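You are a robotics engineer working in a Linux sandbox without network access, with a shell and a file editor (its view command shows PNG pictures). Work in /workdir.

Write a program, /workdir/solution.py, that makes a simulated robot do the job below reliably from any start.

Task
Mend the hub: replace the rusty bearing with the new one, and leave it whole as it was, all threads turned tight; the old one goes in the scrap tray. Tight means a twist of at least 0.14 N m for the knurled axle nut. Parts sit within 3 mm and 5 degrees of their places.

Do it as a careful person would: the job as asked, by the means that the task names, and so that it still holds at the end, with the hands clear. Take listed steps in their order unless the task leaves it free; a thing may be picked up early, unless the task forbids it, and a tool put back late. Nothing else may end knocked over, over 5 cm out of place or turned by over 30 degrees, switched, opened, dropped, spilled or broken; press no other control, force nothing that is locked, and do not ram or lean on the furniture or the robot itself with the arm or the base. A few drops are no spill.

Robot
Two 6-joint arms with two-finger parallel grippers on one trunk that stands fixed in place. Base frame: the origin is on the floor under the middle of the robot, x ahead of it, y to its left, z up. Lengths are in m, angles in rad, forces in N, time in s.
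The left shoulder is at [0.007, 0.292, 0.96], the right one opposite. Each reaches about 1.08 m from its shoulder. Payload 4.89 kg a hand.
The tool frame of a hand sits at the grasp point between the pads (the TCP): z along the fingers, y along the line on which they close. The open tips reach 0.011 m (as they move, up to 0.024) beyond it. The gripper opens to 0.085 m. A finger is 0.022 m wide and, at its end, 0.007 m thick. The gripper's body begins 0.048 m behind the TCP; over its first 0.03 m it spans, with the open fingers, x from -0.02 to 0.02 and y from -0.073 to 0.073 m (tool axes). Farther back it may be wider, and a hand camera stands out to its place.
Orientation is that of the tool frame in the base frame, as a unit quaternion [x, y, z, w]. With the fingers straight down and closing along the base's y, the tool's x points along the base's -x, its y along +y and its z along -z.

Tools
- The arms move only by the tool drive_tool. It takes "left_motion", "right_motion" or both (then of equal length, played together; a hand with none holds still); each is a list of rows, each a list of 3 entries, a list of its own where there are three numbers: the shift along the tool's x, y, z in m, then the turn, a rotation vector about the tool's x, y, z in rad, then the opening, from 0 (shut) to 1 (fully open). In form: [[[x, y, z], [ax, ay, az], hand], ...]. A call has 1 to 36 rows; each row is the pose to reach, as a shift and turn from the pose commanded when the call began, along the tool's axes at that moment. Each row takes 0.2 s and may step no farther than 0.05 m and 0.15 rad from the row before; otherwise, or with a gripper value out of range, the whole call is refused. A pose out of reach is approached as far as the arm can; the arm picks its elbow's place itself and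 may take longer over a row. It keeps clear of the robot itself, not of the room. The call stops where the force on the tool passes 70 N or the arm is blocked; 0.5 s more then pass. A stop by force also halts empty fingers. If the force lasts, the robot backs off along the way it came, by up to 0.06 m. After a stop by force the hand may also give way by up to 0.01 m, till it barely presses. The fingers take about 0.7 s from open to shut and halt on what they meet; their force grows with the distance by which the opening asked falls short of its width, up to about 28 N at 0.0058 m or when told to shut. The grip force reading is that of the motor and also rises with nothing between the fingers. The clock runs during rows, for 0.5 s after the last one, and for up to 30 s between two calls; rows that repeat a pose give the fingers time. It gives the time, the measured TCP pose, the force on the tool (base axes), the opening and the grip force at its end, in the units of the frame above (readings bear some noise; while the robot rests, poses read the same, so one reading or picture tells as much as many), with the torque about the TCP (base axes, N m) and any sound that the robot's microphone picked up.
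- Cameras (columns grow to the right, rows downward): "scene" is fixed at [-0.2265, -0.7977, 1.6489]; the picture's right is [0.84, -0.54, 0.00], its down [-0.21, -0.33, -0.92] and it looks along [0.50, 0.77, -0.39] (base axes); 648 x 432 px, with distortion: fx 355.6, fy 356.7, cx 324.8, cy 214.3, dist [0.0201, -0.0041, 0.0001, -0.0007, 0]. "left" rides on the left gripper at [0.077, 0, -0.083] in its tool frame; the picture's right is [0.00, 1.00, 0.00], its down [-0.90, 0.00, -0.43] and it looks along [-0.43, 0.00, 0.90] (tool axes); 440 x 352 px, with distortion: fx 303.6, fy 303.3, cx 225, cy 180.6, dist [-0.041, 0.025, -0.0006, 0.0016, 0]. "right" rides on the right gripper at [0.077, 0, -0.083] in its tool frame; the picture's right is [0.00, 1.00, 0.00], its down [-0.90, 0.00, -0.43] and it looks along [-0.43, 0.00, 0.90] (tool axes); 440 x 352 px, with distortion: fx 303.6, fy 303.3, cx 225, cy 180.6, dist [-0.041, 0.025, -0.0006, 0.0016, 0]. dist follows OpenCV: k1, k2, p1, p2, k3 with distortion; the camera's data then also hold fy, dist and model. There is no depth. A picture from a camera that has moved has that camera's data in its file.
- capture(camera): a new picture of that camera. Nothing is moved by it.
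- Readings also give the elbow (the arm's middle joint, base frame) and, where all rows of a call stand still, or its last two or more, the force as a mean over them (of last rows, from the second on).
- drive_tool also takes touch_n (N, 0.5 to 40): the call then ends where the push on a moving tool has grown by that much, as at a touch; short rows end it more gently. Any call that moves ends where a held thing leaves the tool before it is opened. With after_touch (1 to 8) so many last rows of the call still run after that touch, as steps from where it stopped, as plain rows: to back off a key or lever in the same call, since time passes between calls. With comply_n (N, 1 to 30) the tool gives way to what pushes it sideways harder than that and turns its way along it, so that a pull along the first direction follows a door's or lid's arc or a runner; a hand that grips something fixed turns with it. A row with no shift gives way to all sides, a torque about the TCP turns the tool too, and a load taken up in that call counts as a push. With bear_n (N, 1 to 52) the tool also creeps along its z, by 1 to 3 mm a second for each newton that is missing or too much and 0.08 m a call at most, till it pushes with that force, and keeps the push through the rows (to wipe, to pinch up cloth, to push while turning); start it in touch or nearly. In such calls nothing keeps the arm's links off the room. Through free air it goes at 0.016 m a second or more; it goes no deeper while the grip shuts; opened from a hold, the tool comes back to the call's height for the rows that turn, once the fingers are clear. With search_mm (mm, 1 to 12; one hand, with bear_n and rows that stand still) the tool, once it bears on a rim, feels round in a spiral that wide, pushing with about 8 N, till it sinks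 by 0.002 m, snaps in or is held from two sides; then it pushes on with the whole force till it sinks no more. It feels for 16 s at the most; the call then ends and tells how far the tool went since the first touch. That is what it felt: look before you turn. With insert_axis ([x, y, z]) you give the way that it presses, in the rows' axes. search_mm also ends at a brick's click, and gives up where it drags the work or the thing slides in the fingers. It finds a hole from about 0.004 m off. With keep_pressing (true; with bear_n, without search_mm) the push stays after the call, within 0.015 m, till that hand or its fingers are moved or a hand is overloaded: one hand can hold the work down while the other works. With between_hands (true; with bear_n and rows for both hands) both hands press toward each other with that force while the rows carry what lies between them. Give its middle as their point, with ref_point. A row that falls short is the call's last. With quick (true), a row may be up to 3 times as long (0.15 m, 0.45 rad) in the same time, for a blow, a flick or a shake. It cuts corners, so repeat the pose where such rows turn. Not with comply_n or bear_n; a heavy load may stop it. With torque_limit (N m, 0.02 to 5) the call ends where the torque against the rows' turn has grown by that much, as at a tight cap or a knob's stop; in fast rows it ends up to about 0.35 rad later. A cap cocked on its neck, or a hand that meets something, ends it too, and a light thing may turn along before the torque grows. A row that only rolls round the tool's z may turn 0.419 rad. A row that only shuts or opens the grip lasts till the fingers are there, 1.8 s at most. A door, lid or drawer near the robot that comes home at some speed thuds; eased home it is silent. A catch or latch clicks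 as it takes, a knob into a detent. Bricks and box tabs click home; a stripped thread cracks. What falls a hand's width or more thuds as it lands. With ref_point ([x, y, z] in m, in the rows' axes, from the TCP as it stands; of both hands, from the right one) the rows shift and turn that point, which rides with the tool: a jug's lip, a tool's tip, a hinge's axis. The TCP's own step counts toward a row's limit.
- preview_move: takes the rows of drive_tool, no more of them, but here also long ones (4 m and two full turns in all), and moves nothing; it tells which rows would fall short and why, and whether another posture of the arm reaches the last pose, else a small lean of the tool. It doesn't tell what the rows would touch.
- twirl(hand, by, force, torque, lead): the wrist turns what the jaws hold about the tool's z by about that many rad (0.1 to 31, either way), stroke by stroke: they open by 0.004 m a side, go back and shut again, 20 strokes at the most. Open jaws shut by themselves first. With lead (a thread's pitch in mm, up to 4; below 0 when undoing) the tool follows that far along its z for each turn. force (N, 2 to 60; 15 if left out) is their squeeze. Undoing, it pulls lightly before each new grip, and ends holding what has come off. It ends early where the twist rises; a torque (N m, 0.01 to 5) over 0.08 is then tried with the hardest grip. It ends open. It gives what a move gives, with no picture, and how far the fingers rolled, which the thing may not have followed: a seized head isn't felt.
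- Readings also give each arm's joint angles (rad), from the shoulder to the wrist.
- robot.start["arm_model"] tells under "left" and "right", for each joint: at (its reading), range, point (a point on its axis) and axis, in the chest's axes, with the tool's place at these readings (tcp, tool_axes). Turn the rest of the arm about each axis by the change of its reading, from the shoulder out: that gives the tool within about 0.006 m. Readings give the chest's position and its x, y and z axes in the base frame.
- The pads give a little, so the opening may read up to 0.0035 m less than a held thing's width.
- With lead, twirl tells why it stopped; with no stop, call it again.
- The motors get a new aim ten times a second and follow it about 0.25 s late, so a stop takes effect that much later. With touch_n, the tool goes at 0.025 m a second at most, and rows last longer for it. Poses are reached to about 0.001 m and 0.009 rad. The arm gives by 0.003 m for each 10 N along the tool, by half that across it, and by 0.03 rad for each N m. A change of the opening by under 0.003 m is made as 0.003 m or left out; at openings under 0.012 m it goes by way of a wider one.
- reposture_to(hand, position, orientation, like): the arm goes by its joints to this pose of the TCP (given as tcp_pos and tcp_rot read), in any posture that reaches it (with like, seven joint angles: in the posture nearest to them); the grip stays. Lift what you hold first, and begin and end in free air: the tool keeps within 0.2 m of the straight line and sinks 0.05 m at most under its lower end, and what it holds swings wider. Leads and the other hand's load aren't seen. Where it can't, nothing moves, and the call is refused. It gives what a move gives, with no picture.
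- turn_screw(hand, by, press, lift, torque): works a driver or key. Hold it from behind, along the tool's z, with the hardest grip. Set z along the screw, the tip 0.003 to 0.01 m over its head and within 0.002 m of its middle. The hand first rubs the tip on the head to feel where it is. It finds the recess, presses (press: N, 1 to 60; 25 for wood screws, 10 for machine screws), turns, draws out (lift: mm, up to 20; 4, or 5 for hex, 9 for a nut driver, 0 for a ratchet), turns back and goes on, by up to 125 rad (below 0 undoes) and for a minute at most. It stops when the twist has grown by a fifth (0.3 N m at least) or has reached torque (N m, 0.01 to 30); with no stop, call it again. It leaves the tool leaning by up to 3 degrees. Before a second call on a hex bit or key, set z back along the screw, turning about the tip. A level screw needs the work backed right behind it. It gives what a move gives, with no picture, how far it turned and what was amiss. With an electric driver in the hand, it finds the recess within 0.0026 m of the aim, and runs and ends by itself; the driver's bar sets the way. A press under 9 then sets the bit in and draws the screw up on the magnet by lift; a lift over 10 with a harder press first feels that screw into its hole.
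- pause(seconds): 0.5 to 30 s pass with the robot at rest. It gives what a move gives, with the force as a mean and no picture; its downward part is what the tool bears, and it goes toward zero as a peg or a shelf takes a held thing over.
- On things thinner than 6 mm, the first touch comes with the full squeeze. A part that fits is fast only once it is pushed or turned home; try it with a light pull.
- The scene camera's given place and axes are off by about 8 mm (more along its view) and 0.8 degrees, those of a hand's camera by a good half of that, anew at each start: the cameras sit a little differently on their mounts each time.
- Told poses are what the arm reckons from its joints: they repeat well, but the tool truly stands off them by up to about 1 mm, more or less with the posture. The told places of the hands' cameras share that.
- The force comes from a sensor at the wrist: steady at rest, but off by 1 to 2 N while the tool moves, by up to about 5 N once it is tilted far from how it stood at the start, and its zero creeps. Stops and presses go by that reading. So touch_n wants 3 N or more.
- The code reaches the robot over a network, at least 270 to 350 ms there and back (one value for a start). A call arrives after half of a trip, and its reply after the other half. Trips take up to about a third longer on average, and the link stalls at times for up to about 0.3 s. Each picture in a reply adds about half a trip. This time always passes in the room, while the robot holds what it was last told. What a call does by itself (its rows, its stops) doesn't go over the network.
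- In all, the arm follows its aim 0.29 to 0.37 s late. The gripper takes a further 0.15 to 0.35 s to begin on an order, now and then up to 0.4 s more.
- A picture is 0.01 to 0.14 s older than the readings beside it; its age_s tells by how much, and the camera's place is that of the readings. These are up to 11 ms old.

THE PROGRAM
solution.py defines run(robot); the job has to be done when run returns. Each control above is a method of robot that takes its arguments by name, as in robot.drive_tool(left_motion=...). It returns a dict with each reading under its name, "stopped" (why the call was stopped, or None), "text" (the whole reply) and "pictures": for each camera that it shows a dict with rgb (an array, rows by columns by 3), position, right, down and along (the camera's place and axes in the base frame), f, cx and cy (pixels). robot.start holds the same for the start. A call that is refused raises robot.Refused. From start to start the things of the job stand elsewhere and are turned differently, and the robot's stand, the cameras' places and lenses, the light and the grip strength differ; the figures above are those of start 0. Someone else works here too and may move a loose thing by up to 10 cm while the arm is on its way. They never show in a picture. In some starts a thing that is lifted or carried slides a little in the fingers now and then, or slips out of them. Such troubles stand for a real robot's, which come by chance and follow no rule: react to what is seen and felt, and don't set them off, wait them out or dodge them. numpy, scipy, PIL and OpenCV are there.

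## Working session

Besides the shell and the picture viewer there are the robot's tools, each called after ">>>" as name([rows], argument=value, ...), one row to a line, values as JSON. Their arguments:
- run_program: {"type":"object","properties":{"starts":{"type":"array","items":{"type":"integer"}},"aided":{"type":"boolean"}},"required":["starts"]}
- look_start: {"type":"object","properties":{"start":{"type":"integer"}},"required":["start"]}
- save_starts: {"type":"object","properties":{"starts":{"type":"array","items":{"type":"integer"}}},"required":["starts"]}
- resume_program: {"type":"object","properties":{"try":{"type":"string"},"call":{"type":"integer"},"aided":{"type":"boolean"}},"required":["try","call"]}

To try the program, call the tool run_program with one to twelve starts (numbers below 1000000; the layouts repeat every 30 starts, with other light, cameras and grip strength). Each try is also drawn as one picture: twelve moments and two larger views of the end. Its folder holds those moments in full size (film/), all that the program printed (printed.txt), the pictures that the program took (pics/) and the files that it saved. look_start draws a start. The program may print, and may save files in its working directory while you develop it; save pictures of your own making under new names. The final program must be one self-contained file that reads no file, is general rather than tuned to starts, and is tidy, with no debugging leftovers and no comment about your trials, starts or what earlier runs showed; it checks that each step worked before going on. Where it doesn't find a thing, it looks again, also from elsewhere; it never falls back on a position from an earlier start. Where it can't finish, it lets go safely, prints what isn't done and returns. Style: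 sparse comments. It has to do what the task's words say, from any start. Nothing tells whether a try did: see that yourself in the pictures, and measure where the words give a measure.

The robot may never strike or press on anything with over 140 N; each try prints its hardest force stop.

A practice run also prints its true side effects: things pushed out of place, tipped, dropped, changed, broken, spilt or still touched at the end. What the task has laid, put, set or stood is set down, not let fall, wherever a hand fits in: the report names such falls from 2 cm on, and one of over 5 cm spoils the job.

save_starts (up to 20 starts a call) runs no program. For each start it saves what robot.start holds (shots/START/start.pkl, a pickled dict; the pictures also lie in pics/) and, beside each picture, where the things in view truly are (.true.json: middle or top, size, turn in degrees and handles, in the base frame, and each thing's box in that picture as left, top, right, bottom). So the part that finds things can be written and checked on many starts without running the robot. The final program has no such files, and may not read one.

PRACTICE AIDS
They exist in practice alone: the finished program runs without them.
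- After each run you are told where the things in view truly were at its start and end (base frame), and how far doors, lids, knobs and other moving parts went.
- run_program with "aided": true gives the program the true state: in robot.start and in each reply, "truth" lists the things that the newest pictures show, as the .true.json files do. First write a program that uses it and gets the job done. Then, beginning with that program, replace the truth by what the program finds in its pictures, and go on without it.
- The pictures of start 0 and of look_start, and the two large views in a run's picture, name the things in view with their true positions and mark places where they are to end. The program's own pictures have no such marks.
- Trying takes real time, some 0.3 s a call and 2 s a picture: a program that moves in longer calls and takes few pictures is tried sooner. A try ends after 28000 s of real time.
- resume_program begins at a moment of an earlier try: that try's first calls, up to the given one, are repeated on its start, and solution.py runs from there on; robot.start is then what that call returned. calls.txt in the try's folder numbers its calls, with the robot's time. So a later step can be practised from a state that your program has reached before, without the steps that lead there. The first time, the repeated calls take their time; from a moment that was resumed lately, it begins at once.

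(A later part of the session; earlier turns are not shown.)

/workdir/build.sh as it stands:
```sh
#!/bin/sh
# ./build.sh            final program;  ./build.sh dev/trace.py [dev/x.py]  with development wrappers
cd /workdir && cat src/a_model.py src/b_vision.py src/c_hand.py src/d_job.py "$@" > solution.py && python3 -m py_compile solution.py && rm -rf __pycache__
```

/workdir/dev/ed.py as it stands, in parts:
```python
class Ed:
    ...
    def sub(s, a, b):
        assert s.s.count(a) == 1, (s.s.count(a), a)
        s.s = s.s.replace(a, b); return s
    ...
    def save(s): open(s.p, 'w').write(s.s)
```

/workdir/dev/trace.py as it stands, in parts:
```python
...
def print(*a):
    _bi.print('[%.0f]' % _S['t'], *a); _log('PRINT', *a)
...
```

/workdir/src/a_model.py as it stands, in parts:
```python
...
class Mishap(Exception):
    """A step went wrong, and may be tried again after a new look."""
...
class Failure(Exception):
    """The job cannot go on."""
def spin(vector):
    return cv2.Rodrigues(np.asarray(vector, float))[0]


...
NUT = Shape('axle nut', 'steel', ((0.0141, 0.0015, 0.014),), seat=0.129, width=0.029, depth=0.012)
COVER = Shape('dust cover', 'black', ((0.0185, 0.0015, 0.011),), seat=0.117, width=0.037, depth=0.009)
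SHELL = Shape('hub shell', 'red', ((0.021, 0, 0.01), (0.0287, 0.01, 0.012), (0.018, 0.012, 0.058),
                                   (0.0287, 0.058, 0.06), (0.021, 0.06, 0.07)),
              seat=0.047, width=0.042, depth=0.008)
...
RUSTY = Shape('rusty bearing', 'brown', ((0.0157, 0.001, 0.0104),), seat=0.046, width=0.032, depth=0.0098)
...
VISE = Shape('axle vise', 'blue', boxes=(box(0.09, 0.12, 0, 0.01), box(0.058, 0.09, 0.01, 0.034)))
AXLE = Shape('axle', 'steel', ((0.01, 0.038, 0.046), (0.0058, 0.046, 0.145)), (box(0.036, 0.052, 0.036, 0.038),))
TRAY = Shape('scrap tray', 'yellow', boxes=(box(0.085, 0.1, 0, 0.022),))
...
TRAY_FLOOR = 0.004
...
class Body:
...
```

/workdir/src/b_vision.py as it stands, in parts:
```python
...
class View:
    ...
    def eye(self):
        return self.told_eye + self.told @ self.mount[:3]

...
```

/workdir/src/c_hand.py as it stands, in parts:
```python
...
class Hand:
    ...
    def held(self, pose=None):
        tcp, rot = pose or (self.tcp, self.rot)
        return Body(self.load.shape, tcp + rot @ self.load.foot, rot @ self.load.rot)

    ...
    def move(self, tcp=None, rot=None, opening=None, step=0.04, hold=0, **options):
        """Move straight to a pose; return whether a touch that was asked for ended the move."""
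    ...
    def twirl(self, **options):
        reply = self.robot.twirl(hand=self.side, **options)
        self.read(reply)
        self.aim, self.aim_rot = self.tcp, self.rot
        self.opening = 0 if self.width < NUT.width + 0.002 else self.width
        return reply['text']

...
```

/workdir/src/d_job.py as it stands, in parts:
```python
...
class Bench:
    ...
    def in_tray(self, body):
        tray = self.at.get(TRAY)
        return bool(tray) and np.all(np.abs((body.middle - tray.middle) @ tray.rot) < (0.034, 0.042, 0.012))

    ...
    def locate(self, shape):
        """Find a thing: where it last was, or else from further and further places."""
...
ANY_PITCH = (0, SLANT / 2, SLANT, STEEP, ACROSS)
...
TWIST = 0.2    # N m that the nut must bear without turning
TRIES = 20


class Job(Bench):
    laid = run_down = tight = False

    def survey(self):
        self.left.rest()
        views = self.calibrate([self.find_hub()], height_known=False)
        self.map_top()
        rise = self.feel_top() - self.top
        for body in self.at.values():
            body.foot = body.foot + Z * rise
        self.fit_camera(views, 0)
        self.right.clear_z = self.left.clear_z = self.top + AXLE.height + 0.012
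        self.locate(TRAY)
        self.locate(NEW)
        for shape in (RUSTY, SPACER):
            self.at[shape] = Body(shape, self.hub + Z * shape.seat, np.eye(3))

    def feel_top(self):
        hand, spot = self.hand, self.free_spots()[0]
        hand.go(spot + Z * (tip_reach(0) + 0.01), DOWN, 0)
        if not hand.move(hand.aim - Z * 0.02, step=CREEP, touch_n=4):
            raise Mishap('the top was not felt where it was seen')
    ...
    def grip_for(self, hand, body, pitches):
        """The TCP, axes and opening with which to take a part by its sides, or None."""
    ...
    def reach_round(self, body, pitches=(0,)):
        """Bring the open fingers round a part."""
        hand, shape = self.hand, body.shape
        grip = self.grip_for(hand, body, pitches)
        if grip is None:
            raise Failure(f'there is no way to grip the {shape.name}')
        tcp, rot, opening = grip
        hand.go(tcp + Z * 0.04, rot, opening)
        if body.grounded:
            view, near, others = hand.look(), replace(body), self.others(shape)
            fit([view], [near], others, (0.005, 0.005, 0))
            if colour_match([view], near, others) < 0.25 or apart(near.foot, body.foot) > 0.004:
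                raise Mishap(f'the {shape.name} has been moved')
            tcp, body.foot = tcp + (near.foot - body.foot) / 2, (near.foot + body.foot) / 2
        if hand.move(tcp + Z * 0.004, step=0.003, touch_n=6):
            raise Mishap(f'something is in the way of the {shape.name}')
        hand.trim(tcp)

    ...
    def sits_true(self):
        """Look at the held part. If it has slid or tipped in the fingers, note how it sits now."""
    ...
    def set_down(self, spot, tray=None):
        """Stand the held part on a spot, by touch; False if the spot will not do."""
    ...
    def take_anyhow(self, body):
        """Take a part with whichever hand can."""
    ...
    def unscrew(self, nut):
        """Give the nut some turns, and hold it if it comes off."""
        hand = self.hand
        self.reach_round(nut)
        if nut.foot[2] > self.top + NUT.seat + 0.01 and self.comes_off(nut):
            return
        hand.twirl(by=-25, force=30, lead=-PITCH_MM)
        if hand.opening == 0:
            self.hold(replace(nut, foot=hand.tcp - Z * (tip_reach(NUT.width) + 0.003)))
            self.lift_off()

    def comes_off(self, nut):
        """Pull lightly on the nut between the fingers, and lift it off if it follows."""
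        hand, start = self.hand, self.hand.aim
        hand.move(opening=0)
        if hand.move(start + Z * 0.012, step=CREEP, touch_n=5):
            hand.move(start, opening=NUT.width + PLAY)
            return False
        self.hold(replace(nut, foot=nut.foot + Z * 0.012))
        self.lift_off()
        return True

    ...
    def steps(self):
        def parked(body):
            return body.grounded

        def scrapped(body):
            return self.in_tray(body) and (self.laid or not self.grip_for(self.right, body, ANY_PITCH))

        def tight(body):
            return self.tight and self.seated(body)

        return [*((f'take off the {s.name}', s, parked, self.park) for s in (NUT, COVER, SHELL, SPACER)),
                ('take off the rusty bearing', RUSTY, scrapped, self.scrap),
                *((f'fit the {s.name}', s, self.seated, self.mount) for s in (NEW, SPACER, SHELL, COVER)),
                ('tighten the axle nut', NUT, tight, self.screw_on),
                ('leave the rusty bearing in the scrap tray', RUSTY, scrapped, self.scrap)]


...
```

>>> resume_program(try="029_start237", call=121, aided=true)

```text
start 237: the program ran to its end; ended at 601 s after 5 calls; force stops 0; side effects: hb nut is still touched; picture: runs/030_start237/film.png
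truly, at the start (base frame, m): new bearing middle [0.702, 0.055, 0.855], turned -40.0 degrees; hub shell middle [0.64, -0.11, 0.932], turned -90.0 degrees; dust cover middle [0.64, -0.11, 0.972], turned -90.0 degrees; knurled axle nut middle [0.64, -0.11, 0.986], turned -90.0 degrees; scrap top [0.68, -0.3, 0.854], turned -90.0 degrees; axle vise middle [0.64, -0.11, 0.922], turned -90.0 degrees; tumble dryer water tank middle [0.513, 0.078, 0.768], slid to 0.0 (shut 0.0, open 0.2); scrap tray middle [0.68, -0.3, 0.861], turned -90.0 degrees; foot pump pedal middle [0.45, -0.59, 0.867], turned to -0.0 degrees (shut 0.0, open 24.0); washing machine start button middle [0.464, 0.275, 0.76], slid to -0.0 (shut 0.0, open 0.002); tumble dryer start button middle [0.439, -0.365, 0.76], slid to -0.0 (shut 0.0, open 0.002); tumble dryer power button middle [0.439, -0.26, 0.76], slid to -0.0 (shut 0.0, open 0.002); leaflet middle [0.838, -0.127, 0.978], turned -89.0 degrees
truly, at the end (base frame, m): new bearing middle [0.702, 0.055, 0.855], turned -40.0 degrees; hub shell middle [0.64, -0.11, 0.932], turned -90.0 degrees; dust cover middle [0.64, -0.11, 0.972], turned -90.0 degrees; knurled axle nut middle [0.64, -0.11, 0.996], turned 62.0 degrees; axle vise middle [0.64, -0.11, 0.922], turned -90.0 degrees; leaflet middle [0.838, -0.127, 0.978], turned -89.0 degrees; scrap tray middle [0.68, -0.3, 0.861], turned -90.0 degrees; tumble dryer program dial middle [0.431, -0.105, 0.776], turned to -0.0 degrees (shut 0.0, open 315.0); tumble dryer water tank middle [0.513, 0.078, 0.768], slid to 0.0 (shut 0.0, open 0.2); laundry tablet middle [0.977, 0.05, 0.862], turned 90.0 degrees; laundry tablet middle [1.01, 0.05, 0.862], turned 90.0 degrees; tablet tray middle [1.01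, 0.05, 0.857], turned 90.0 degrees
truly, parts that move: tumble dryer water tank slides from 0 (shut) to 200 (open) mm: 0 at the start, 0 to 0 on the way, 0 at the end; foot pump pedal turns from 0 (shut) to 24 (open) degrees: -0 at the start, -0 to -0 on the way, -0 at the end; washing machine start button slides from 0 (shut) to 2 (open) mm: -0 at the start, -0 to -0 on the way, -0 at the end; tumble dryer start button slides from 0 (shut) to 2 (open) mm: -0 at the start, -0 to -0 on the way, -0 at the end; tumble dryer power button slides from 0 (shut) to 2 (open) mm: -0 at the start, -0 to -0 on the way, -0 at the end; tumble dryer program dial turns from 0 (shut) to 315 (open) degrees: -0 at the start, -0 to -0 on the way, -0 at the end; tumble dryer door turns from 0 (shut) to 130 (open) degrees: 0 at the start, 0 to 0 on the way, 0 at the end; washing machine power button slides from 0 (shut) to 2 (open) mm: -0 at the start, -0 to -0 on the way, -0 at the end
start [0.6397, -0.1102, 1.0139] w 0.0432 F [-0.1, 0.2, -0.2] g 0.0 right joints allow a turn about the tool's z of: [2.618, -3.316]
twirl [0.6405, -0.1101, 1.0168] w 0.0432 F [0.3, -0.1, -0.4] g 0.1 fingers rolled: -12.409 | strokes: 6
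shut [0.6405, -0.1101, 1.0169] w 0.0281 F [0.3, 0.0, -0.7] g 42.7 right joints allow a turn about the tool's z of: [5.585, -0.349]
pull [0.6404, -0.1101, 1.0169] w 0.0281 F [0.0, 0.6, -0.9] g 42.8 right joints allow a turn about the tool's z of: [5.585, -0.349] | stopped in row 4 (right hand): the force on the tool changed by as much as was asked; the commanded pose now lies on the row's line, as far along as the tool got
rest [0.6405, -0.1101, 1.0168] w 0.0281 F [0.0, 0.4, -0.9] g 42.5
```

```bash
cd /workdir && cat > solution.py <<'E'
import numpy as np
def show(robot, tag, r, look=True):
    t = ''
    if look:
        c = robot.capture(camera='right')
        t = [(x['centre'], x.get('turn', x.get('yaw')), x.get('tilt')) for x in c['truth'] if 'nut' in x['name']]
    print(tag, r['right_tcp_pos'], 'w', r['right_gripper_width'], 'F', r['right_ft_force'], 'T', r['right_ft_torque'], t,
          ' | '.join(l for l in r['text'].split('\n') if l and not l.startswith(('left_', 'right_', 'chest', 't:', 'truth', 'right j')))[:110])
def run(robot):
    show(robot, 'start', robot.start)
    for k in range(4):
        show(robot, 'twirl', robot.twirl(hand='right', by=-3, force=30, lead=-1.75))
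    for k in range(3):
        show(robot, 'shut', robot.drive_tool(right_motion=[[[0, 0, 0], [0, 0, 0], 0]]))
        show(robot, 'roll', robot.drive_tool(right_motion=[[[0, 0, -0.00175 * 0.3 * i / 6.283], [0, 0, -0.3 * i], 0] for i in range(1, 7)]))
        r = robot.drive_tool(right_motion=[[[0, 0, -0.0012 * k], [0, 0, 0], 0] for k in range(1, 11)], touch_n=5)
        show(robot, 'pull', r)
        if not r['stopped']: break
        show(robot, 'open', robot.drive_tool(right_motion=[[[0, 0, 0], [0, 0, 0], 0.5]]))
        robot.drive_tool(right_motion=[[[0, 0, 0], [0, 0, 0.3 * i], 0.5] for i in range(1, 7)])
E
```

```text
(no output)
```

>>> resume_program(try="029_start237", call=121, aided=true)

```text
start 237: the program ran to its end; ended at 694 s after 24 calls; force stops 0; side effects: hb nut is still touched; picture: runs/031_start237/film.png
truly, at the start (base frame, m): new bearing middle [0.702, 0.055, 0.855], turned -40.0 degrees; hub shell middle [0.64, -0.11, 0.932], turned -90.0 degrees; dust cover middle [0.64, -0.11, 0.972], turned -90.0 degrees; knurled axle nut middle [0.64, -0.11, 0.986], turned -90.0 degrees; scrap top [0.68, -0.3, 0.854], turned -90.0 degrees; axle vise middle [0.64, -0.11, 0.922], turned -90.0 degrees; tumble dryer water tank middle [0.513, 0.078, 0.768], slid to 0.0 (shut 0.0, open 0.2); scrap tray middle [0.68, -0.3, 0.861], turned -90.0 degrees; foot pump pedal middle [0.45, -0.59, 0.867], turned to -0.0 degrees (shut 0.0, open 24.0); washing machine start button middle [0.464, 0.275, 0.76], slid to -0.0 (shut 0.0, open 0.002); tumble dryer start button middle [0.439, -0.365, 0.76], slid to -0.0 (shut 0.0, open 0.002); tumble dryer power button middle [0.439, -0.26, 0.76], slid to -0.0 (shut 0.0, open 0.002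); leaflet middle [0.838, -0.127, 0.978], turned -89.0 degrees
truly, at the end (base frame, m): new bearing middle [0.702, 0.055, 0.855], turned -40.0 degrees; hub shell middle [0.64, -0.11, 0.932], turned -90.0 degrees; dust cover middle [0.64, -0.11, 0.972], turned -91.0 degrees; knurled axle nut middle [0.64, -0.11, 1.008], turned 163.0 degrees; scrap top [0.68, -0.3, 0.854], turned -90.0 degrees; axle vise middle [0.64, -0.11, 0.922], turned -90.0 degrees; leaflet middle [0.838, -0.127, 0.978], turned -89.0 degrees; scrap tray middle [0.68, -0.3, 0.861], turned -90.0 degrees; tumble dryer program dial middle [0.431, -0.105, 0.776], turned to -0.0 degrees (shut 0.0, open 315.0); tumble dryer water tank middle [0.513, 0.078, 0.768], slid to 0.0 (shut 0.0, open 0.2)
truly, parts that move: tumble dryer water tank slides from 0 (shut) to 200 (open) mm: 0 at the start, 0 to 0 on the way, 0 at the end; foot pump pedal turns from 0 (shut) to 24 (open) degrees: -0 at the start, -0 to -0 on the way, -0 at the end; washing machine start button slides from 0 (shut) to 2 (open) mm: -0 at the start, -0 to -0 on the way, -0 at the end; tumble dryer start button slides from 0 (shut) to 2 (open) mm: -0 at the start, -0 to -0 on the way, -0 at the end; tumble dryer power button slides from 0 (shut) to 2 (open) mm: -0 at the start, -0 to -0 on the way, -0 at the end; tumble dryer program dial turns from 0 (shut) to 315 (open) degrees: -0 at the start, -0 to -0 on the way, -0 at the end
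start [0.6397, -0.1102, 1.0139] w 0.0432 F [-0.1, 0.2, -0.2] T [0.02, -0.04, -0.02] [([0.64, -0.11, 0.996], 61.0, 0)] 
twirl [0.6407, -0.1103, 1.0146] w 0.0432 F [0.1, 0.2, -0.3] T [0.0, 0.0, -0.01] [([0.64, -0.11, 0.996], 61.0, 0)] fingers rolled: -2.985 | strokes: 3
twirl [0.6399, -0.1102, 1.0149] w 0.0422 F [0.3, 0.1, -0.5] T [0.04, 0.03, -0.03] [([0.64, -0.11, 0.996], 61.0, 0)] fingers rolled: -3.002 | strokes: 4
twirl [0.64, -0.1101, 1.0153] w 0.0429 F [-0.1, 0.4, -0.9] T [-0.02, -0.02, -0.02] [([0.64, -0.11, 0.996], 62.0, 0)] fingers rolled: -3.002 | strokes: 4
twirl [0.6401, -0.1104, 1.0163] w 0.0432 F [0.3, 0.3, -0.6] T [0.0, 0.03, -0.02] [([0.64, -0.11, 0.996], 62.0, 0)] fingers rolled: -3.002 | strokes: 4
shut [0.6401, -0.1105, 1.0163] w 0.0284 F [-0.2, 0.1, -0.4] T [0.0, -0.02, -0.03] [([0.64, -0.11, 0.996], 62.0, 0)] 
roll [0.6396, -0.1103, 1.0162] w 0.0284 F [0.4, -2.5, -0.7] T [-0.01, 0.08, -0.03] [([0.64, -0.11, 0.996], 62.0, 0)] right hand out of reach, approached as far as the arm can: row 4 (row 4: joint 6 at its end (1 is at the shoul
pull [0.6399, -0.1099, 1.0162] w 0.0284 F [0.2, -0.5, -0.1] T [0.01, 0.03, -0.01] [([0.64, -0.11, 0.996], 60.0, 0)] stopped in row 4 (right hand): the force on the tool changed by as much as was asked; the commanded pose now l
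open [0.6399, -0.1099, 1.0162] w 0.0422 F [0.4, 0.3, -0.6] T [-0.02, 0.05, -0.01] [([0.64, -0.11, 0.996], 60.0, 0)] 
shut [0.6398, -0.1099, 1.0164] w 0.0287 F [0.4, 0.0, -0.2] T [-0.03, 0.06, -0.01] [([0.64, -0.11, 0.996], 60.0, 0)] 
roll [0.64, -0.1099, 1.0165] w 0.0287 F [0.3, -0.1, -0.5] T [0.02, 0.02, -0.01] [([0.64, -0.11, 0.996], 164.0, 0)] 
pull [0.6397, -0.1096, 1.0284] w 0.0287 F [0.1, 0.4, -1.5] T [-0.02, 0.02, -0.03] [([0.64, -0.11, 1.008], 163.0, 0)]
```

```bash
cd /workdir && diff -rq src src_bak_026; cat dev/ed.py | head -20; python3 - <<'E'
import sys; sys.path.insert(0,'dev')
from ed import Ed
e=Ed('d_job.py')
e.sub("    laid = run_down = tight = False\n","    run_down = tight = False\n")
e.sub("""        if nut.foot[2] > self.top + NUT.seat + 0.01 and self.comes_off(nut):
""","""        if nut.foot[2] > self.top + NUT.seat + 0.008 and self.comes_off(nut, 1.8):
""")
e.sub('''    def comes_off(self, nut):
        """Pull lightly on the nut between the fingers, and lift it off if it follows."""
        hand, start = self.hand, self.hand.aim
        hand.move(opening=0)
''','''    def comes_off(self, nut, turn=0.0):
        """Undo the nut between the fingers by that angle, pull lightly, and lift it off if it follows."""
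        hand, start = self.hand, self.hand.aim
        hand.move(opening=0)
        hand.move(rot=hand.aim_rot @ spin(-Z * turn))
''')
e.sub('''        self.locate(TRAY)
        self.laid = False
        self.take_anyhow(body)
        for _ in range(3):
            tray = self.at[TRAY]
            self.laid = self.set_down(tray.foot + Z * TRAY_FLOOR, tray)
            if self.laid:
                return
''','''        self.locate(TRAY)
        if self.in_tray(body):
            return
        self.take_anyhow(body)
        for _ in range(3):
            tray = self.at[TRAY]
            if self.set_down(tray.foot + Z * TRAY_FLOOR, tray):
                return
''')
e.sub('''        def scrapped(body):
            return self.in_tray(body) and (self.laid or not self.grip_for(self.right, body, ANY_PITCH))

''','')
e.sub("('take off the rusty bearing', RUSTY, scrapped, self.scrap)","('take off the rusty bearing', RUSTY, self.in_tray, self.scrap)")
e.sub("RUSTY, scrapped, self.scrap)]","RUSTY, self.in_tray, self.scrap)]")
e.sub("raise Failure(f'there is no way to grip the {shape.name}')","raise Mishap(f'there is no way to grip the {shape.name}')")
e.save()
E
diff src_bak_026/d_job.py src/d_job.py; grep -n laid dev/trace.py src/*.py; ./build.sh dev/trace.py
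```

```text
class Ed:
    def __init__(s, p): s.p = '/workdir/src/' + p; s.s = open(s.p).read()
    def sub(s, a, b):
        assert s.s.count(a) == 1, (s.s.count(a), a)
        s.s = s.s.replace(a, b); return s
    def span(s, a, b, new):
        assert s.s.count(a) == 1, (s.s.count(a), a)
        i = s.s.index(a); j = s.s.index(b, i + 1)
        s.s = s.s[:i] + new + s.s[j:]; return s
    def save(s): open(s.p, 'w').write(s.s)
271c271
<     laid = run_down = tight = False
---
>     run_down = tight = False
369c369
<             raise Failure(f'there is no way to grip the {shape.name}')
---
>             raise Mishap(f'there is no way to grip the {shape.name}')
505c505
<         if nut.foot[2] > self.top + NUT.seat + 0.01 and self.comes_off(nut):
---
>         if nut.foot[2] > self.top + NUT.seat + 0.008 and self.comes_off(nut, 1.8):
512,513c512,513
<     def comes_off(self, nut):
<         """Pull lightly on the nut between the fingers, and lift it off if it follows."""
---
>     def comes_off(self, nut, turn=0.0):
>         """Undo the nut between the fingers by that angle, pull lightly, and lift it off if it follows."""
515a516
>         hand.move(rot=hand.aim_rot @ spin(-Z * turn))
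525c526,527
<         self.laid = False
---
>         if self.in_tray(body):
>             return
529,530c531
<             self.laid = self.set_down(tray.foot + Z * TRAY_FLOOR, tray)
<             if self.laid:
---
>             if self.set_down(tray.foot + Z * TRAY_FLOOR, tray):
670,672d670
<         def scrapped(body):
<             return self.in_tray(body) and (self.laid or not self.grip_for(self.right, body, ANY_PITCH))
< 
677c675
<                 ('take off the rusty bearing', RUSTY, scrapped, self.scrap),
---
>                 ('take off the rusty bearing', RUSTY, self.in_tray, self.scrap),
680c678
<                 ('leave the rusty bearing in the scrap tray', RUSTY, scrapped, self.scrap)]
---
>                 ('leave the rusty bearing in the scrap tray', RUSTY, self.in_tray, self.scrap)]
src/d_job.py:262:STEEP = 0.8    # held so, a part can be both stood and laid on its side
src/d_job.py:542:        """Take a part and hold it just over the axle; False if it first had to be laid ready."""
```

>>> run_program(starts=[237,239,217,230], aided=true)

```text
start 237: the program ran to its end; ended at 1202 s after 426 calls; force stops 0; side effects: none; picture: runs/032_start237/film.png
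truly, at the start (base frame, m): new bearing middle [0.702, 0.055, 0.855], turned -40.0 degrees; hub shell middle [0.64, -0.11, 0.932], turned -90.0 degrees; dust cover middle [0.64, -0.11, 0.972], turned -90.0 degrees; knurled axle nut middle [0.64, -0.11, 0.986], turned -90.0 degrees; scrap top [0.68, -0.3, 0.854], turned -90.0 degrees; axle vise middle [0.64, -0.11, 0.922], turned -90.0 degrees; tumble dryer water tank middle [0.513, 0.078, 0.768], slid to 0.0 (shut 0.0, open 0.2); scrap tray middle [0.68, -0.3, 0.861], turned -90.0 degrees; foot pump pedal middle [0.45, -0.59, 0.867], turned to -0.0 degrees (shut 0.0, open 24.0); washing machine start button middle [0.464, 0.275, 0.76], slid to -0.0 (shut 0.0, open 0.002); tumble dryer start button middle [0.439, -0.365, 0.76], slid to -0.0 (shut 0.0, open 0.002); tumble dryer power button middle [0.439, -0.26, 0.76], slid to -0.0 (shut 0.0, open 0.002); leaflet middle [0.838, -0.127, 0.978], turned -89.0 degrees
truly, at the end (base frame, m): new bearing middle [0.64, -0.11, 0.901], turned -71.0 degrees; hub shell middle [0.64, -0.11, 0.932], turned -90.0 degrees; dust cover middle [0.64, -0.11, 0.972], turned -90.0 degrees; knurled axle nut middle [0.64, -0.11, 0.986], turned -107.0 degrees; rusty bearing middle [0.681, -0.301, 0.859], turned -90.0 degrees; scrap top [0.68, -0.3, 0.854], turned -90.0 degrees; foot pump pedal middle [0.45, -0.59, 0.867], turned to -0.0 degrees (shut 0.0, open 24.0)
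truly, parts that move: tumble dryer water tank slides from 0 (shut) to 200 (open) mm: 0 at the start, 0 to 0 on the way, 0 at the end; foot pump pedal turns from 0 (shut) to 24 (open) degrees: -0 at the start, -0 to -0 on the way, -0 at the end; washing machine start button slides from 0 (shut) to 2 (open) mm: -0 at the start, -0 to -0 on the way, -0 at the end; tumble dryer start button slides from 0 (shut) to 2 (open) mm: -0 at the start, -0 to -0 on the way, -0 at the end; tumble dryer power button slides from 0 (shut) to 2 (open) mm: -0 at the start, -0 to -0 on the way, -0 at the end; tumble dryer program dial turns from 0 (shut) to 315 (open) degrees: -0 at the start, -0 to -0 on the way, -0 at the end; tumble dryer door turns from 0 (shut) to 130 (open) degrees: 0 at the start, 0 to 0 on the way, 0 at the end; washing machine power button slides from 0 (shut) to 2 (open) mm: -0 at the start, -0 to -0 on the way, -0 at the end
[1198] The hub is mended.
end t 1202 cpu 48 pics 95

start 239: the program ran to its end; ended at 1264 s after 448 calls; force stops 0; side effects: none; picture: runs/032_start239/film.png
truly, at the start (base frame, m): new bearing middle [0.545, -0.054, 0.855], turned -62.0 degrees; hub shell middle [0.64, -0.11, 0.932], turned -90.0 degrees; dust cover middle [0.64, -0.11, 0.972], turned -90.0 degrees; knurled axle nut middle [0.64, -0.11, 0.986], turned -90.0 degrees; scrap top [0.68, -0.3, 0.854], turned -90.0 degrees; tumble dryer water tank middle [0.513, 0.078, 0.768], slid to 0.0 (shut 0.0, open 0.2); axle vise middle [0.64, -0.11, 0.922], turned -90.0 degrees; foot pump pedal middle [0.45, -0.59, 0.867], turned to -0.0 degrees (shut 0.0, open 24.0); scrap tray middle [0.68, -0.3, 0.861], turned -90.0 degrees; washing machine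 start button middle [0.464, 0.275, 0.76], slid to -0.0 (shut 0.0, open 0.002)
truly, at the end (base frame, m): new bearing middle [0.64, -0.11, 0.901], turned -62.0 degrees; hub shell middle [0.64, -0.11, 0.932], turned -90.0 degrees; dust cover middle [0.64, -0.11, 0.972], turned -90.0 degrees; knurled axle nut middle [0.64, -0.11, 0.986], turned -104.0 degrees; rusty bearing middle [0.681, -0.3, 0.859], turned -69.0 degrees; scrap top [0.68, -0.3, 0.854], turned -90.0 degrees; foot pump pedal middle [0.45, -0.59, 0.867], turned to -0.0 degrees (shut 0.0, open 24.0)
truly, parts that move: tumble dryer water tank slides from 0 (shut) to 200 (open) mm: 0 at the start, 0 to 0 on the way, 0 at the end; foot pump pedal turns from 0 (shut) to 24 (open) degrees: -0 at the start, -0 to -0 on the way, -0 at the end; washing machine start button slides from 0 (shut) to 2 (open) mm: -0 at the start, -0 to -0 on the way, -0 at the end; tumble dryer program dial turns from 0 (shut) to 315 (open) degrees: -0 at the start, -0 to -0 on the way, -0 at the end; tumble dryer start button slides from 0 (shut) to 2 (open) mm: -0 at the start, -0 to -0 on the way, -0 at the end; tumble dryer door turns from 0 (shut) to 130 (open) degrees: 0 at the start, 0 to 0 on the way, 0 at the end; tumble dryer power button slides from 0 (shut) to 2 (open) mm: -0 at the start, -0 to -0 on the way, -0 at the end; washing machine power button slides from 0 (shut) to 2 (open) mm: -0 at the start, -0 to -0 on the way, -0 at the end
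[1260] The hub is mended.
end t 1264 cpu 53 pics 95

start 217: the program ran to its end; ended at 1219 s after 413 calls; force stops 0; side effects: none; picture: runs/032_start217/film.png
truly, at the start (base frame, m): new bearing middle [0.769, 0.061, 0.855], turned -155.0 degrees; hub shell middle [0.64, -0.11, 0.932], turned -90.0 degrees; dust cover middle [0.64, -0.11, 0.972], turned -90.0 degrees; knurled axle nut middle [0.64, -0.11, 0.986], turned -90.0 degrees; scrap top [0.68, -0.3, 0.854], turned -90.0 degrees; scrap tray middle [0.68, -0.3, 0.861], turned -90.0 degrees; axle vise middle [0.64, -0.11, 0.922], turned -90.0 degrees; tumble dryer power button middle [0.439, -0.26, 0.76], slid to -0.0 (shut 0.0, open 0.002); tumble dryer water tank middle [0.513, 0.078, 0.768], slid to 0.0 (shut 0.0, open 0.2); tumble dryer start button middle [0.439, -0.365, 0.76], slid to -0.0 (shut 0.0, open 0.002); tumble dryer program dial middle [0.431, -0.105, 0.776], turned to -0.0 degrees (shut 0.0, open 315.0); washing machine start button middle [0.464, 0.275, 0.76], slid to -0.0 (shut 0.0, open 0.002)
truly, at the end (base frame, m): new bearing middle [0.64, -0.11, 0.901], turned -125.0 degrees; hub shell middle [0.64, -0.11, 0.932], turned -90.0 degrees; dust cover middle [0.64, -0.11, 0.972], turned -90.0 degrees; rusty bearing middle [0.681, -0.3, 0.859], turned -75.0 degrees; scrap top [0.68, -0.3, 0.854], turned -90.0 degrees; foot pump pedal middle [0.45, -0.59, 0.867], turned to -0.0 degrees (shut 0.0, open 24.0)
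truly, parts that move: tumble dryer power button slides from 0 (shut) to 2 (open) mm: -0 at the start, -0 to -0 on the way, -0 at the end; tumble dryer water tank slides from 0 (shut) to 200 (open) mm: 0 at the start, 0 to 0 on the way, 0 at the end; tumble dryer start button slides from 0 (shut) to 2 (open) mm: -0 at the start, -0 to -0 on the way, -0 at the end; tumble dryer program dial turns from 0 (shut) to 315 (open) degrees: -0 at the start, -0 to -0 on the way, -0 at the end; washing machine start button slides from 0 (shut) to 2 (open) mm: -0 at the start, -0 to -0 on the way, -0 at the end; tumble dryer door turns from 0 (shut) to 130 (open) degrees: 0 at the start, 0 to 0 on the way, 0 at the end; washing machine power button slides from 0 (shut) to 2 (open) mm: -0 at the start, -0 to -0 on the way, -0 at the end; foot pump pedal turns from 0 (shut) to 24 (open) degrees: -0 at the start, -0 to -0 on the way, -0 at the end
[1215] The hub is mended.
end t 1219 cpu 48 pics 95

start 230: the program ran to its end; ended at 1264 s after 438 calls; force stops 0; side effects: none; picture: runs/032_start230/film.png
truly, at the start (base frame, m): new bearing middle [0.634, 0.018, 0.855], turned -20.0 degrees; hub shell middle [0.64, -0.11, 0.932], turned -90.0 degrees; dust cover middle [0.64, -0.11, 0.972], turned -90.0 degrees; knurled axle nut middle [0.64, -0.11, 0.986], turned -90.0 degrees; scrap top [0.68, -0.3, 0.854], turned -90.0 degrees; scrap tray middle [0.68, -0.3, 0.861], turned -90.0 degrees; foot pump pedal middle [0.45, -0.59, 0.867], turned to -0.0 degrees (shut 0.0, open 24.0); axle vise middle [0.64, -0.11, 0.922], turned -90.0 degrees; tumble dryer water tank middle [0.513, 0.079, 0.768], slid to 0.0 (shut 0.0, open 0.2); tumble dryer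 program dial middle [0.431, -0.105, 0.776], turned to -0.0 degrees (shut 0.0, open 315.0); tumble dryer start button middle [0.439, -0.365, 0.76], slid to -0.0 (shut 0.0, open 0.002); washing machine start button middle [0.464, 0.275, 0.76], slid to -0.0 (shut 0.0, open 0.002)
truly, at the end (base frame, m): new bearing middle [0.64, -0.11, 0.901], turned -65.0 degrees; hub shell middle [0.64, -0.11, 0.932], turned -90.0 degrees; dust cover middle [0.64, -0.109, 0.972], turned -90.0 degrees; knurled axle nut middle [0.64, -0.11, 0.986], turned 77.0 degrees; rusty bearing middle [0.682, -0.301, 0.859], turned -90.0 degrees; scrap top [0.68, -0.3, 0.854], turned -90.0 degrees; foot pump pedal middle [0.45, -0.59, 0.867], turned to -0.0 degrees (shut 0.0, open 24.0)
truly, parts that move: foot pump pedal turns from 0 (shut) to 24 (open) degrees: -0 at the start, -0 to -0 on the way, -0 at the end; tumble dryer water tank slides from 0 (shut) to 200 (open) mm: 0 at the start, 0 to 0 on the way, 0 at the end; tumble dryer program dial turns from 0 (shut) to 315 (open) degrees: -0 at the start, -0 to -0 on the way, -0 at the end; tumble dryer start button slides from 0 (shut) to 2 (open) mm: -0 at the start, -0 to -0 on the way, -0 at the end; washing machine start button slides from 0 (shut) to 2 (open) mm: -0 at the start, -0 to -0 on the way, -0 at the end; tumble dryer power button slides from 0 (shut) to 2 (open) mm: -0 at the start, -0 to -0 on the way, -0 at the end; tumble dryer door turns from 0 (shut) to 130 (open) degrees: 0 at the start, 0 to 0 on the way, 0 at the end; washing machine power button slides from 0 (shut) to 2 (open) mm: -0 at the start, -0 to -0 on the way, -0 at the end
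[1260] The hub is mended.
end t 1264 cpu 70 pics 95
```

```bash
cd /workdir && grep -hE "comes_off|bears_twist" runs/032_*/log.txt | cut -c1-130; grep -h "torque.: 0.26" runs/032_*/log.txt | grep twist | cut -c70-330; cat > dev/stall.py <<'E'

def run(robot):
    job = Job(robot); hand = job.hand; hub = np.array([0.64, -0.11, 0.85])
    job.at = {s: Body(s, hub + Z * s.seat, np.eye(3)) for s in (VISE, AXLE, SHELL, COVER)}
    job.at[NUT] = nut = Body(NUT, hub + Z * (NUT.seat + 0.01), np.eye(3))
    hand.opening, hand.clear_z = 0.043, 0.85 + 0.157
    print(job.comes_off(nut, 1.8), hand.tcp, hand.width, hand.load and hand.held().foot, job.sits_true())
E
./build.sh dev/stall.py
```

```text
1193.9      bears_twist
1200.9      = bears_twist True cpu 0.0
1239.7      bears_twist
1247.0      = bears_twist True cpu 0.0
1174.9      bears_twist
1185.4      = bears_twist True cpu 0.0
1237.7      bears_twist
1247.0      = bears_twist True cpu 0.0
: 0.26} p [0.6403, -0.1099, 1.0043] F [0.2, 0.5, -0.2] Tz 0.01 w 0.0428 fingers rolled: 1.553 | strokes: 3 | stopped: the twist at the wrist rose to the torque asked for
: 0.26} p [0.64, -0.1102, 1.0046] F [-1.9, 0.6, -1.1] Tz 0.0 w 0.0425 fingers rolled: 1.798 | strokes: 3 | stopped: the twist at the wrist rose to the torque asked for
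: 0.26} p [0.6401, -0.11, 1.0036] F [0.4, 0.1, -1.3] Tz -0.04 w 0.0432 fingers rolled: 1.466 | strokes: 3 | stopped: the twist at the wrist rose to the torque asked for
: 0.26} p [0.6401, -0.1112, 1.0044] F [-0.3, -1.6, -0.1] Tz -0.01 w 0.0429 fingers rolled: 1.414 | strokes: 3 | stopped: the twist at the wrist rose to the torque asked for
```

>>> resume_program(try="029_start237", call=121, aided=true)

```text
start 237: the program crashed; ended at 540 s after 5 calls; force stops 0; side effects: none; picture: runs/033_start237/film.png
truly, at the start (base frame, m): new bearing middle [0.702, 0.055, 0.855], turned -40.0 degrees; hub shell middle [0.64, -0.11, 0.932], turned -90.0 degrees; dust cover middle [0.64, -0.11, 0.972], turned -90.0 degrees; knurled axle nut middle [0.64, -0.11, 0.986], turned -90.0 degrees; scrap top [0.68, -0.3, 0.854], turned -90.0 degrees; axle vise middle [0.64, -0.11, 0.922], turned -90.0 degrees; tumble dryer water tank middle [0.513, 0.078, 0.768], slid to 0.0 (shut 0.0, open 0.2); scrap tray middle [0.68, -0.3, 0.861], turned -90.0 degrees; foot pump pedal middle [0.45, -0.59, 0.867], turned to -0.0 degrees (shut 0.0, open 24.0); washing machine start button middle [0.464, 0.275, 0.76], slid to -0.0 (shut 0.0, open 0.002); tumble dryer start button middle [0.439, -0.365, 0.76], slid to -0.0 (shut 0.0, open 0.002); tumble dryer power button middle [0.439, -0.26, 0.76], slid to -0.0 (shut 0.0, open 0.002); leaflet middle [0.838, -0.127, 0.978], turned -89.0 degrees
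truly, at the end (base frame, m): new bearing middle [0.702, 0.055, 0.855], turned -40.0 degrees; hub shell middle [0.64, -0.11, 0.932], turned -90.0 degrees; dust cover middle [0.64, -0.11, 0.972], turned -90.0 degrees; knurled axle nut middle [0.64, -0.11, 0.996], turned 61.0 degrees; axle vise middle [0.64, -0.11, 0.922], turned -90.0 degrees; leaflet middle [0.838, -0.127, 0.978], turned -89.0 degrees; scrap tray middle [0.68, -0.3, 0.861], turned -90.0 degrees; tumble dryer program dial middle [0.431, -0.105, 0.776], turned to -0.0 degrees (shut 0.0, open 315.0); tumble dryer water tank middle [0.513, 0.078, 0.768], slid to 0.0 (shut 0.0, open 0.2)
truly, parts that move: tumble dryer water tank slides from 0 (shut) to 200 (open) mm: 0 at the start, 0 to 0 on the way, 0 at the end; foot pump pedal turns from 0 (shut) to 24 (open) degrees: -0 at the start, -0 to -0 on the way, -0 at the end; washing machine start button slides from 0 (shut) to 2 (open) mm: -0 at the start, -0 to -0 on the way, -0 at the end; tumble dryer start button slides from 0 (shut) to 2 (open) mm: -0 at the start, -0 to -0 on the way, -0 at the end; tumble dryer power button slides from 0 (shut) to 2 (open) mm: -0 at the start, -0 to -0 on the way, -0 at the end; tumble dryer program dial turns from 0 (shut) to 315 (open) degrees: -0 at the start, -0 to -0 on the way, -0 at the end
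Traceback (most recent call last):
  File "solution.py", line 1315, in run
    print(job.comes_off(nut, 1.8), hand.tcp, hand.width, hand.load and hand.held().foot, job.sits_true())
                                                                                         ~~~~~~~~~~~~~^^
  File "solution.py", line 1030, in sits_true
    view, was, body = hand.look(), hand.held(), hand.held()
                                   ~~~~~~~~~^^
  File "solution.py", line 477, in held
    return Body(self.load.shape, tcp + rot @ self.load.foot, rot @ self.load.rot)
                ^^^^^^^^^^^^^^^
AttributeError: 'NoneType' object has no attribute 'shape'
```

```bash
cd /workdir && cat > solution.py <<'E'
import numpy as np
def show(robot, tag, r):
    c = robot.capture(camera='right')
    t = [(x['centre'][2], x.get('turn', x.get('yaw'))) for x in c['truth'] if 'nut' in x['name']]
    print(tag, r['right_tcp_pos'], 'j6', r['right_joint angles'][-1], 'w', r['right_gripper_width'], 'Fz', r['right_ft_force'][2], 'Tz', r['right_ft_torque'][2], t, (r['stopped'] or '')[:18])
def run(robot):
    d = lambda rows, **k: robot.drive_tool(right_motion=rows, **k)
    show(robot, 'start', robot.start)
    show(robot, 'shut', d([[[0, 0, 0], [0, 0, 0], 0]]))
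    for k in range(8):
        show(robot, 'roll', d([[[0, 0, 0], [0, 0, -0.1 * i], 0] for i in (1, 2, 3)]))
    r = d([[[0, 0, -0.0012 * k], [0, 0, 0], 0] for k in range(1, 11)], touch_n=5)
    show(robot, 'pull', r)
E
```

```text
(no output)
```

>>> resume_program(try="029_start237", call=121, aided=true)

```text
start 237: the program ran to its end; ended at 551 s after 21 calls; force stops 0; side effects: hb nut is still touched; picture: runs/034_start237/film.png
truly, at the start (base frame, m): new bearing middle [0.702, 0.055, 0.855], turned -40.0 degrees; hub shell middle [0.64, -0.11, 0.932], turned -90.0 degrees; dust cover middle [0.64, -0.11, 0.972], turned -90.0 degrees; knurled axle nut middle [0.64, -0.11, 0.986], turned -90.0 degrees; scrap top [0.68, -0.3, 0.854], turned -90.0 degrees; axle vise middle [0.64, -0.11, 0.922], turned -90.0 degrees; tumble dryer water tank middle [0.513, 0.078, 0.768], slid to 0.0 (shut 0.0, open 0.2); scrap tray middle [0.68, -0.3, 0.861], turned -90.0 degrees; foot pump pedal middle [0.45, -0.59, 0.867], turned to -0.0 degrees (shut 0.0, open 24.0); washing machine start button middle [0.464, 0.275, 0.76], slid to -0.0 (shut 0.0, open 0.002); tumble dryer start button middle [0.439, -0.365, 0.76], slid to -0.0 (shut 0.0, open 0.002); tumble dryer power button middle [0.439, -0.26, 0.76], slid to -0.0 (shut 0.0, open 0.002); leaflet middle [0.838, -0.127, 0.978], turned -89.0 degrees
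truly, at the end (base frame, m): new bearing middle [0.702, 0.055, 0.855], turned -40.0 degrees; hub shell middle [0.64, -0.11, 0.932], turned -90.0 degrees; dust cover middle [0.64, -0.11, 0.972], turned -90.0 degrees; knurled axle nut middle [0.64, -0.11, 0.996], turned 62.0 degrees; axle vise middle [0.64, -0.11, 0.922], turned -90.0 degrees; leaflet middle [0.838, -0.127, 0.978], turned -89.0 degrees; scrap tray middle [0.68, -0.3, 0.861], turned -90.0 degrees; tumble dryer program dial middle [0.431, -0.105, 0.776], turned to -0.0 degrees (shut 0.0, open 315.0); tumble dryer water tank middle [0.513, 0.078, 0.768], slid to 0.0 (shut 0.0, open 0.2)
truly, parts that move: tumble dryer water tank slides from 0 (shut) to 200 (open) mm: 0 at the start, 0 to 0 on the way, 0 at the end; foot pump pedal turns from 0 (shut) to 24 (open) degrees: -0 at the start, -0 to -0 on the way, -0 at the end; washing machine start button slides from 0 (shut) to 2 (open) mm: -0 at the start, -0 to -0 on the way, -0 at the end; tumble dryer start button slides from 0 (shut) to 2 (open) mm: -0 at the start, -0 to -0 on the way, -0 at the end; tumble dryer power button slides from 0 (shut) to 2 (open) mm: -0 at the start, -0 to -0 on the way, -0 at the end; tumble dryer program dial turns from 0 (shut) to 315 (open) degrees: -0 at the start, -0 to -0 on the way, -0 at the end
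start [0.6397, -0.1102, 1.0139] j6 0.286 w 0.0432 Fz -0.2 Tz -0.02 [(0.996, 61.0)] 
shut [0.6398, -0.1102, 1.0141] j6 0.286 w 0.0287 Fz 0.1 Tz -0.02 [(0.996, 61.0)] 
roll [0.6397, -0.1103, 1.0141] j6 -0.003 w 0.0281 Fz -0.4 Tz -0.34 [(0.996, 62.0)] 
roll [0.6398, -0.1104, 1.014] j6 -0.304 w 0.0287 Fz -0.8 Tz -0.27 [(0.996, 62.0)] 
roll [0.6398, -0.1106, 1.014] j6 -0.597 w 0.0284 Fz -0.2 Tz -0.58 [(0.996, 62.0)] 
roll [0.6399, -0.1107, 1.0139] j6 -0.911 w 0.0287 Fz -0.3 Tz -0.16 [(0.996, 62.0)] 
roll [0.6401, -0.1108, 1.0137] j6 -1.203 w 0.0287 Fz -0.4 Tz -0.46 [(0.996, 62.0)] 
roll [0.6402, -0.1105, 1.0137] j6 -1.511 w 0.0284 Fz 0.0 Tz -0.05 [(0.996, 62.0)] 
roll [0.6397, -0.1099, 1.0138] j6 -1.803 w 0.0287 Fz -0.4 Tz -0.37 [(0.996, 62.0)] 
roll [0.6397, -0.1099, 1.0138] j6 -2.1 w 0.0281 Fz -0.4 Tz -0.33 [(0.996, 62.0)] 
pull [0.6397, -0.1098, 1.0138] j6 -2.108 w 0.0281 Fz 0.2 Tz -0.01 [(0.996, 62.0)] stopped in row 4 (
```

```bash
cd /workdir && cat > solution.py <<'E'
import numpy as np
def show(robot, tag, r):
    c = robot.capture(camera='right')
    t = [(x['centre'][2], x.get('turn', x.get('yaw'))) for x in c['truth'] if 'nut' in x['name']]
    print(tag, r['right_tcp_pos'], 'j6', r['right_joint angles'][-1], 'w', r['right_gripper_width'], 'Fz', r['right_ft_force'][2], 'Tz', r['right_ft_torque'][2], t, (r['stopped'] or '')[:18])
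def run(robot):
    d = lambda rows, **k: robot.drive_tool(right_motion=rows, **k)
    show(robot, 'shut', d([[[0, 0, 0], [0, 0, 0], 0]]))
    show(robot, 'in', d([[[0, 0, 0], [0, 0, 0.125 * i], 0] for i in (1, 2, 3, 4)]))
    for k in range(4):
        show(robot, 'roll', d([[[0, 0, 0], [0, 0, -0.125 * i], 0] for i in (1, 2, 3)]))
    r = d([[[0, 0, -0.0012 * k], [0, 0, 0], 0] for k in range(1, 11)], touch_n=5)
    show(robot, 'pull', r)
E
```

```text
(no output)
```

>>> resume_program(try="029_start237", call=121, aided=true)

```text
start 237: the program ran to its end; ended at 546 s after 14 calls; force stops 0; side effects: hb nut is still touched; picture: runs/035_start237/film.png
truly, at the start (base frame, m): new bearing middle [0.702, 0.055, 0.855], turned -40.0 degrees; hub shell middle [0.64, -0.11, 0.932], turned -90.0 degrees; dust cover middle [0.64, -0.11, 0.972], turned -90.0 degrees; knurled axle nut middle [0.64, -0.11, 0.986], turned -90.0 degrees; scrap top [0.68, -0.3, 0.854], turned -90.0 degrees; axle vise middle [0.64, -0.11, 0.922], turned -90.0 degrees; tumble dryer water tank middle [0.513, 0.078, 0.768], slid to 0.0 (shut 0.0, open 0.2); scrap tray middle [0.68, -0.3, 0.861], turned -90.0 degrees; foot pump pedal middle [0.45, -0.59, 0.867], turned to -0.0 degrees (shut 0.0, open 24.0); washing machine start button middle [0.464, 0.275, 0.76], slid to -0.0 (shut 0.0, open 0.002); tumble dryer start button middle [0.439, -0.365, 0.76], slid to -0.0 (shut 0.0, open 0.002); tumble dryer power button middle [0.439, -0.26, 0.76], slid to -0.0 (shut 0.0, open 0.002); leaflet middle [0.838, -0.127, 0.978], turned -89.0 degrees
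truly, at the end (base frame, m): new bearing middle [0.702, 0.055, 0.855], turned -40.0 degrees; hub shell middle [0.64, -0.11, 0.932], turned -90.0 degrees; dust cover middle [0.64, -0.11, 0.972], turned -90.0 degrees; knurled axle nut middle [0.64, -0.11, 1.008], turned 119.0 degrees; axle vise middle [0.64, -0.11, 0.922], turned -90.0 degrees; leaflet middle [0.838, -0.127, 0.978], turned -89.0 degrees; scrap tray middle [0.68, -0.3, 0.861], turned -90.0 degrees; tumble dryer program dial middle [0.431, -0.105, 0.776], turned to -0.0 degrees (shut 0.0, open 315.0); tumble dryer water tank middle [0.513, 0.078, 0.768], slid to 0.0 (shut 0.0, open 0.2)
truly, parts that move: tumble dryer water tank slides from 0 (shut) to 200 (open) mm: 0 at the start, 0 to 0 on the way, 0 at the end; foot pump pedal turns from 0 (shut) to 24 (open) degrees: -0 at the start, -0 to -0 on the way, -0 at the end; washing machine start button slides from 0 (shut) to 2 (open) mm: -0 at the start, -0 to -0 on the way, -0 at the end; tumble dryer start button slides from 0 (shut) to 2 (open) mm: -0 at the start, -0 to -0 on the way, -0 at the end; tumble dryer power button slides from 0 (shut) to 2 (open) mm: -0 at the start, -0 to -0 on the way, -0 at the end; tumble dryer program dial turns from 0 (shut) to 315 (open) degrees: -0 at the start, -0 to -0 on the way, -0 at the end
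shut [0.6398, -0.1102, 1.0141] j6 0.286 w 0.0287 Fz 0.3 Tz -0.02 [(0.996, 61.0)] 
in [0.6398, -0.1101, 1.014] j6 0.787 w 0.0287 Fz -0.1 Tz 0.0 [(0.996, 33.0)] 
roll [0.6398, -0.1102, 1.0141] j6 0.41 w 0.0287 Fz -0.2 Tz -0.04 [(0.996, 54.0)] 
roll [0.6397, -0.1101, 1.0141] j6 0.038 w 0.0287 Fz -0.2 Tz -0.01 [(0.996, 76.0)] 
roll [0.6396, -0.1101, 1.0141] j6 -0.342 w 0.0287 Fz -0.5 Tz 0.0 [(0.996, 97.0)] 
roll [0.6397, -0.1102, 1.0141] j6 -0.716 w 0.0287 Fz -0.4 Tz -0.01 [(0.996, 119.0)] 
pull [0.6395, -0.1099, 1.026] j6 -0.716 w 0.0287 Fz -1.1 Tz -0.05 [(1.008, 119.0)]
```

```bash
cd /workdir && python3 - <<'E'
import sys; sys.path.insert(0,'dev')
from ed import Ed
e=Ed('d_job.py')
e.sub("""        if nut.foot[2] > self.top + NUT.seat + 0.008 and self.comes_off(nut, 1.8):
""","""        if nut.foot[2] > self.top + NUT.seat + 0.008 and self.comes_off(nut, TO_AND_FRO):
""")
e.sub('''    def comes_off(self, nut, turn=0.0):
        """Undo the nut between the fingers by that angle, pull lightly, and lift it off if it follows."""
''','''    def comes_off(self, nut, turns=()):
        """Give the nut between the fingers those turns and a light pull, and lift it off if it follows."""
''')
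e.sub('''        hand.move(rot=hand.aim_rot @ spin(-Z * turn))
''','''        for turn in turns:
            hand.move(rot=hand.aim_rot @ spin(Z * turn))
''')
e.sub('''TRIES = 20
''','''TO_AND_FRO = (0.5, -1.8)   # frees a nut that binds at the end of its thread
TRIES = 20
''')
e.save()
E
sed -i 's/print(job.comes_off(nut, 1.8).*/print(job.comes_off(nut, TO_AND_FRO), hand.tcp, hand.width, hand.load and (hand.held().foot, job.sits_true()))/' dev/stall.py; ./build.sh dev/stall.py; sed -n '/def unscrew/,/def unmoved/p' src/d_job.py
```

```text
    def unscrew(self, nut):
        """Give the nut some turns, and hold it if it comes off."""
        hand = self.hand
        self.reach_round(nut)
        if nut.foot[2] > self.top + NUT.seat + 0.008 and self.comes_off(nut, TO_AND_FRO):
            return
        hand.twirl(by=-25, force=30, lead=-PITCH_MM)
        if hand.opening == 0:
            self.hold(replace(nut, foot=hand.tcp - Z * (tip_reach(NUT.width) + 0.003)))
            self.lift_off()

    def comes_off(self, nut, turns=()):
        """Give the nut between the fingers those turns and a light pull, and lift it off if it follows."""
        hand, start = self.hand, self.hand.aim
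        hand.move(opening=0)
        for turn in turns:
            hand.move(rot=hand.aim_rot @ spin(Z * turn))
        if hand.move(start + Z * 0.012, step=CREEP, touch_n=5):
            hand.move(start, opening=NUT.width + PLAY)
            return False
        self.hold(replace(nut, foot=nut.foot + Z * 0.012))
        self.lift_off()
        return True

    def scrap(self, body):
        self.locate(TRAY)
        if self.in_tray(body):
            return
        self.take_anyhow(body)
        for _ in range(3):
            tray = self.at[TRAY]
            if self.set_down(tray.foot + Z * TRAY_FLOOR, tray):
                return
            self.locate(TRAY)
        raise Mishap('the tray was not reached')

    def unmoved(self, body):
```

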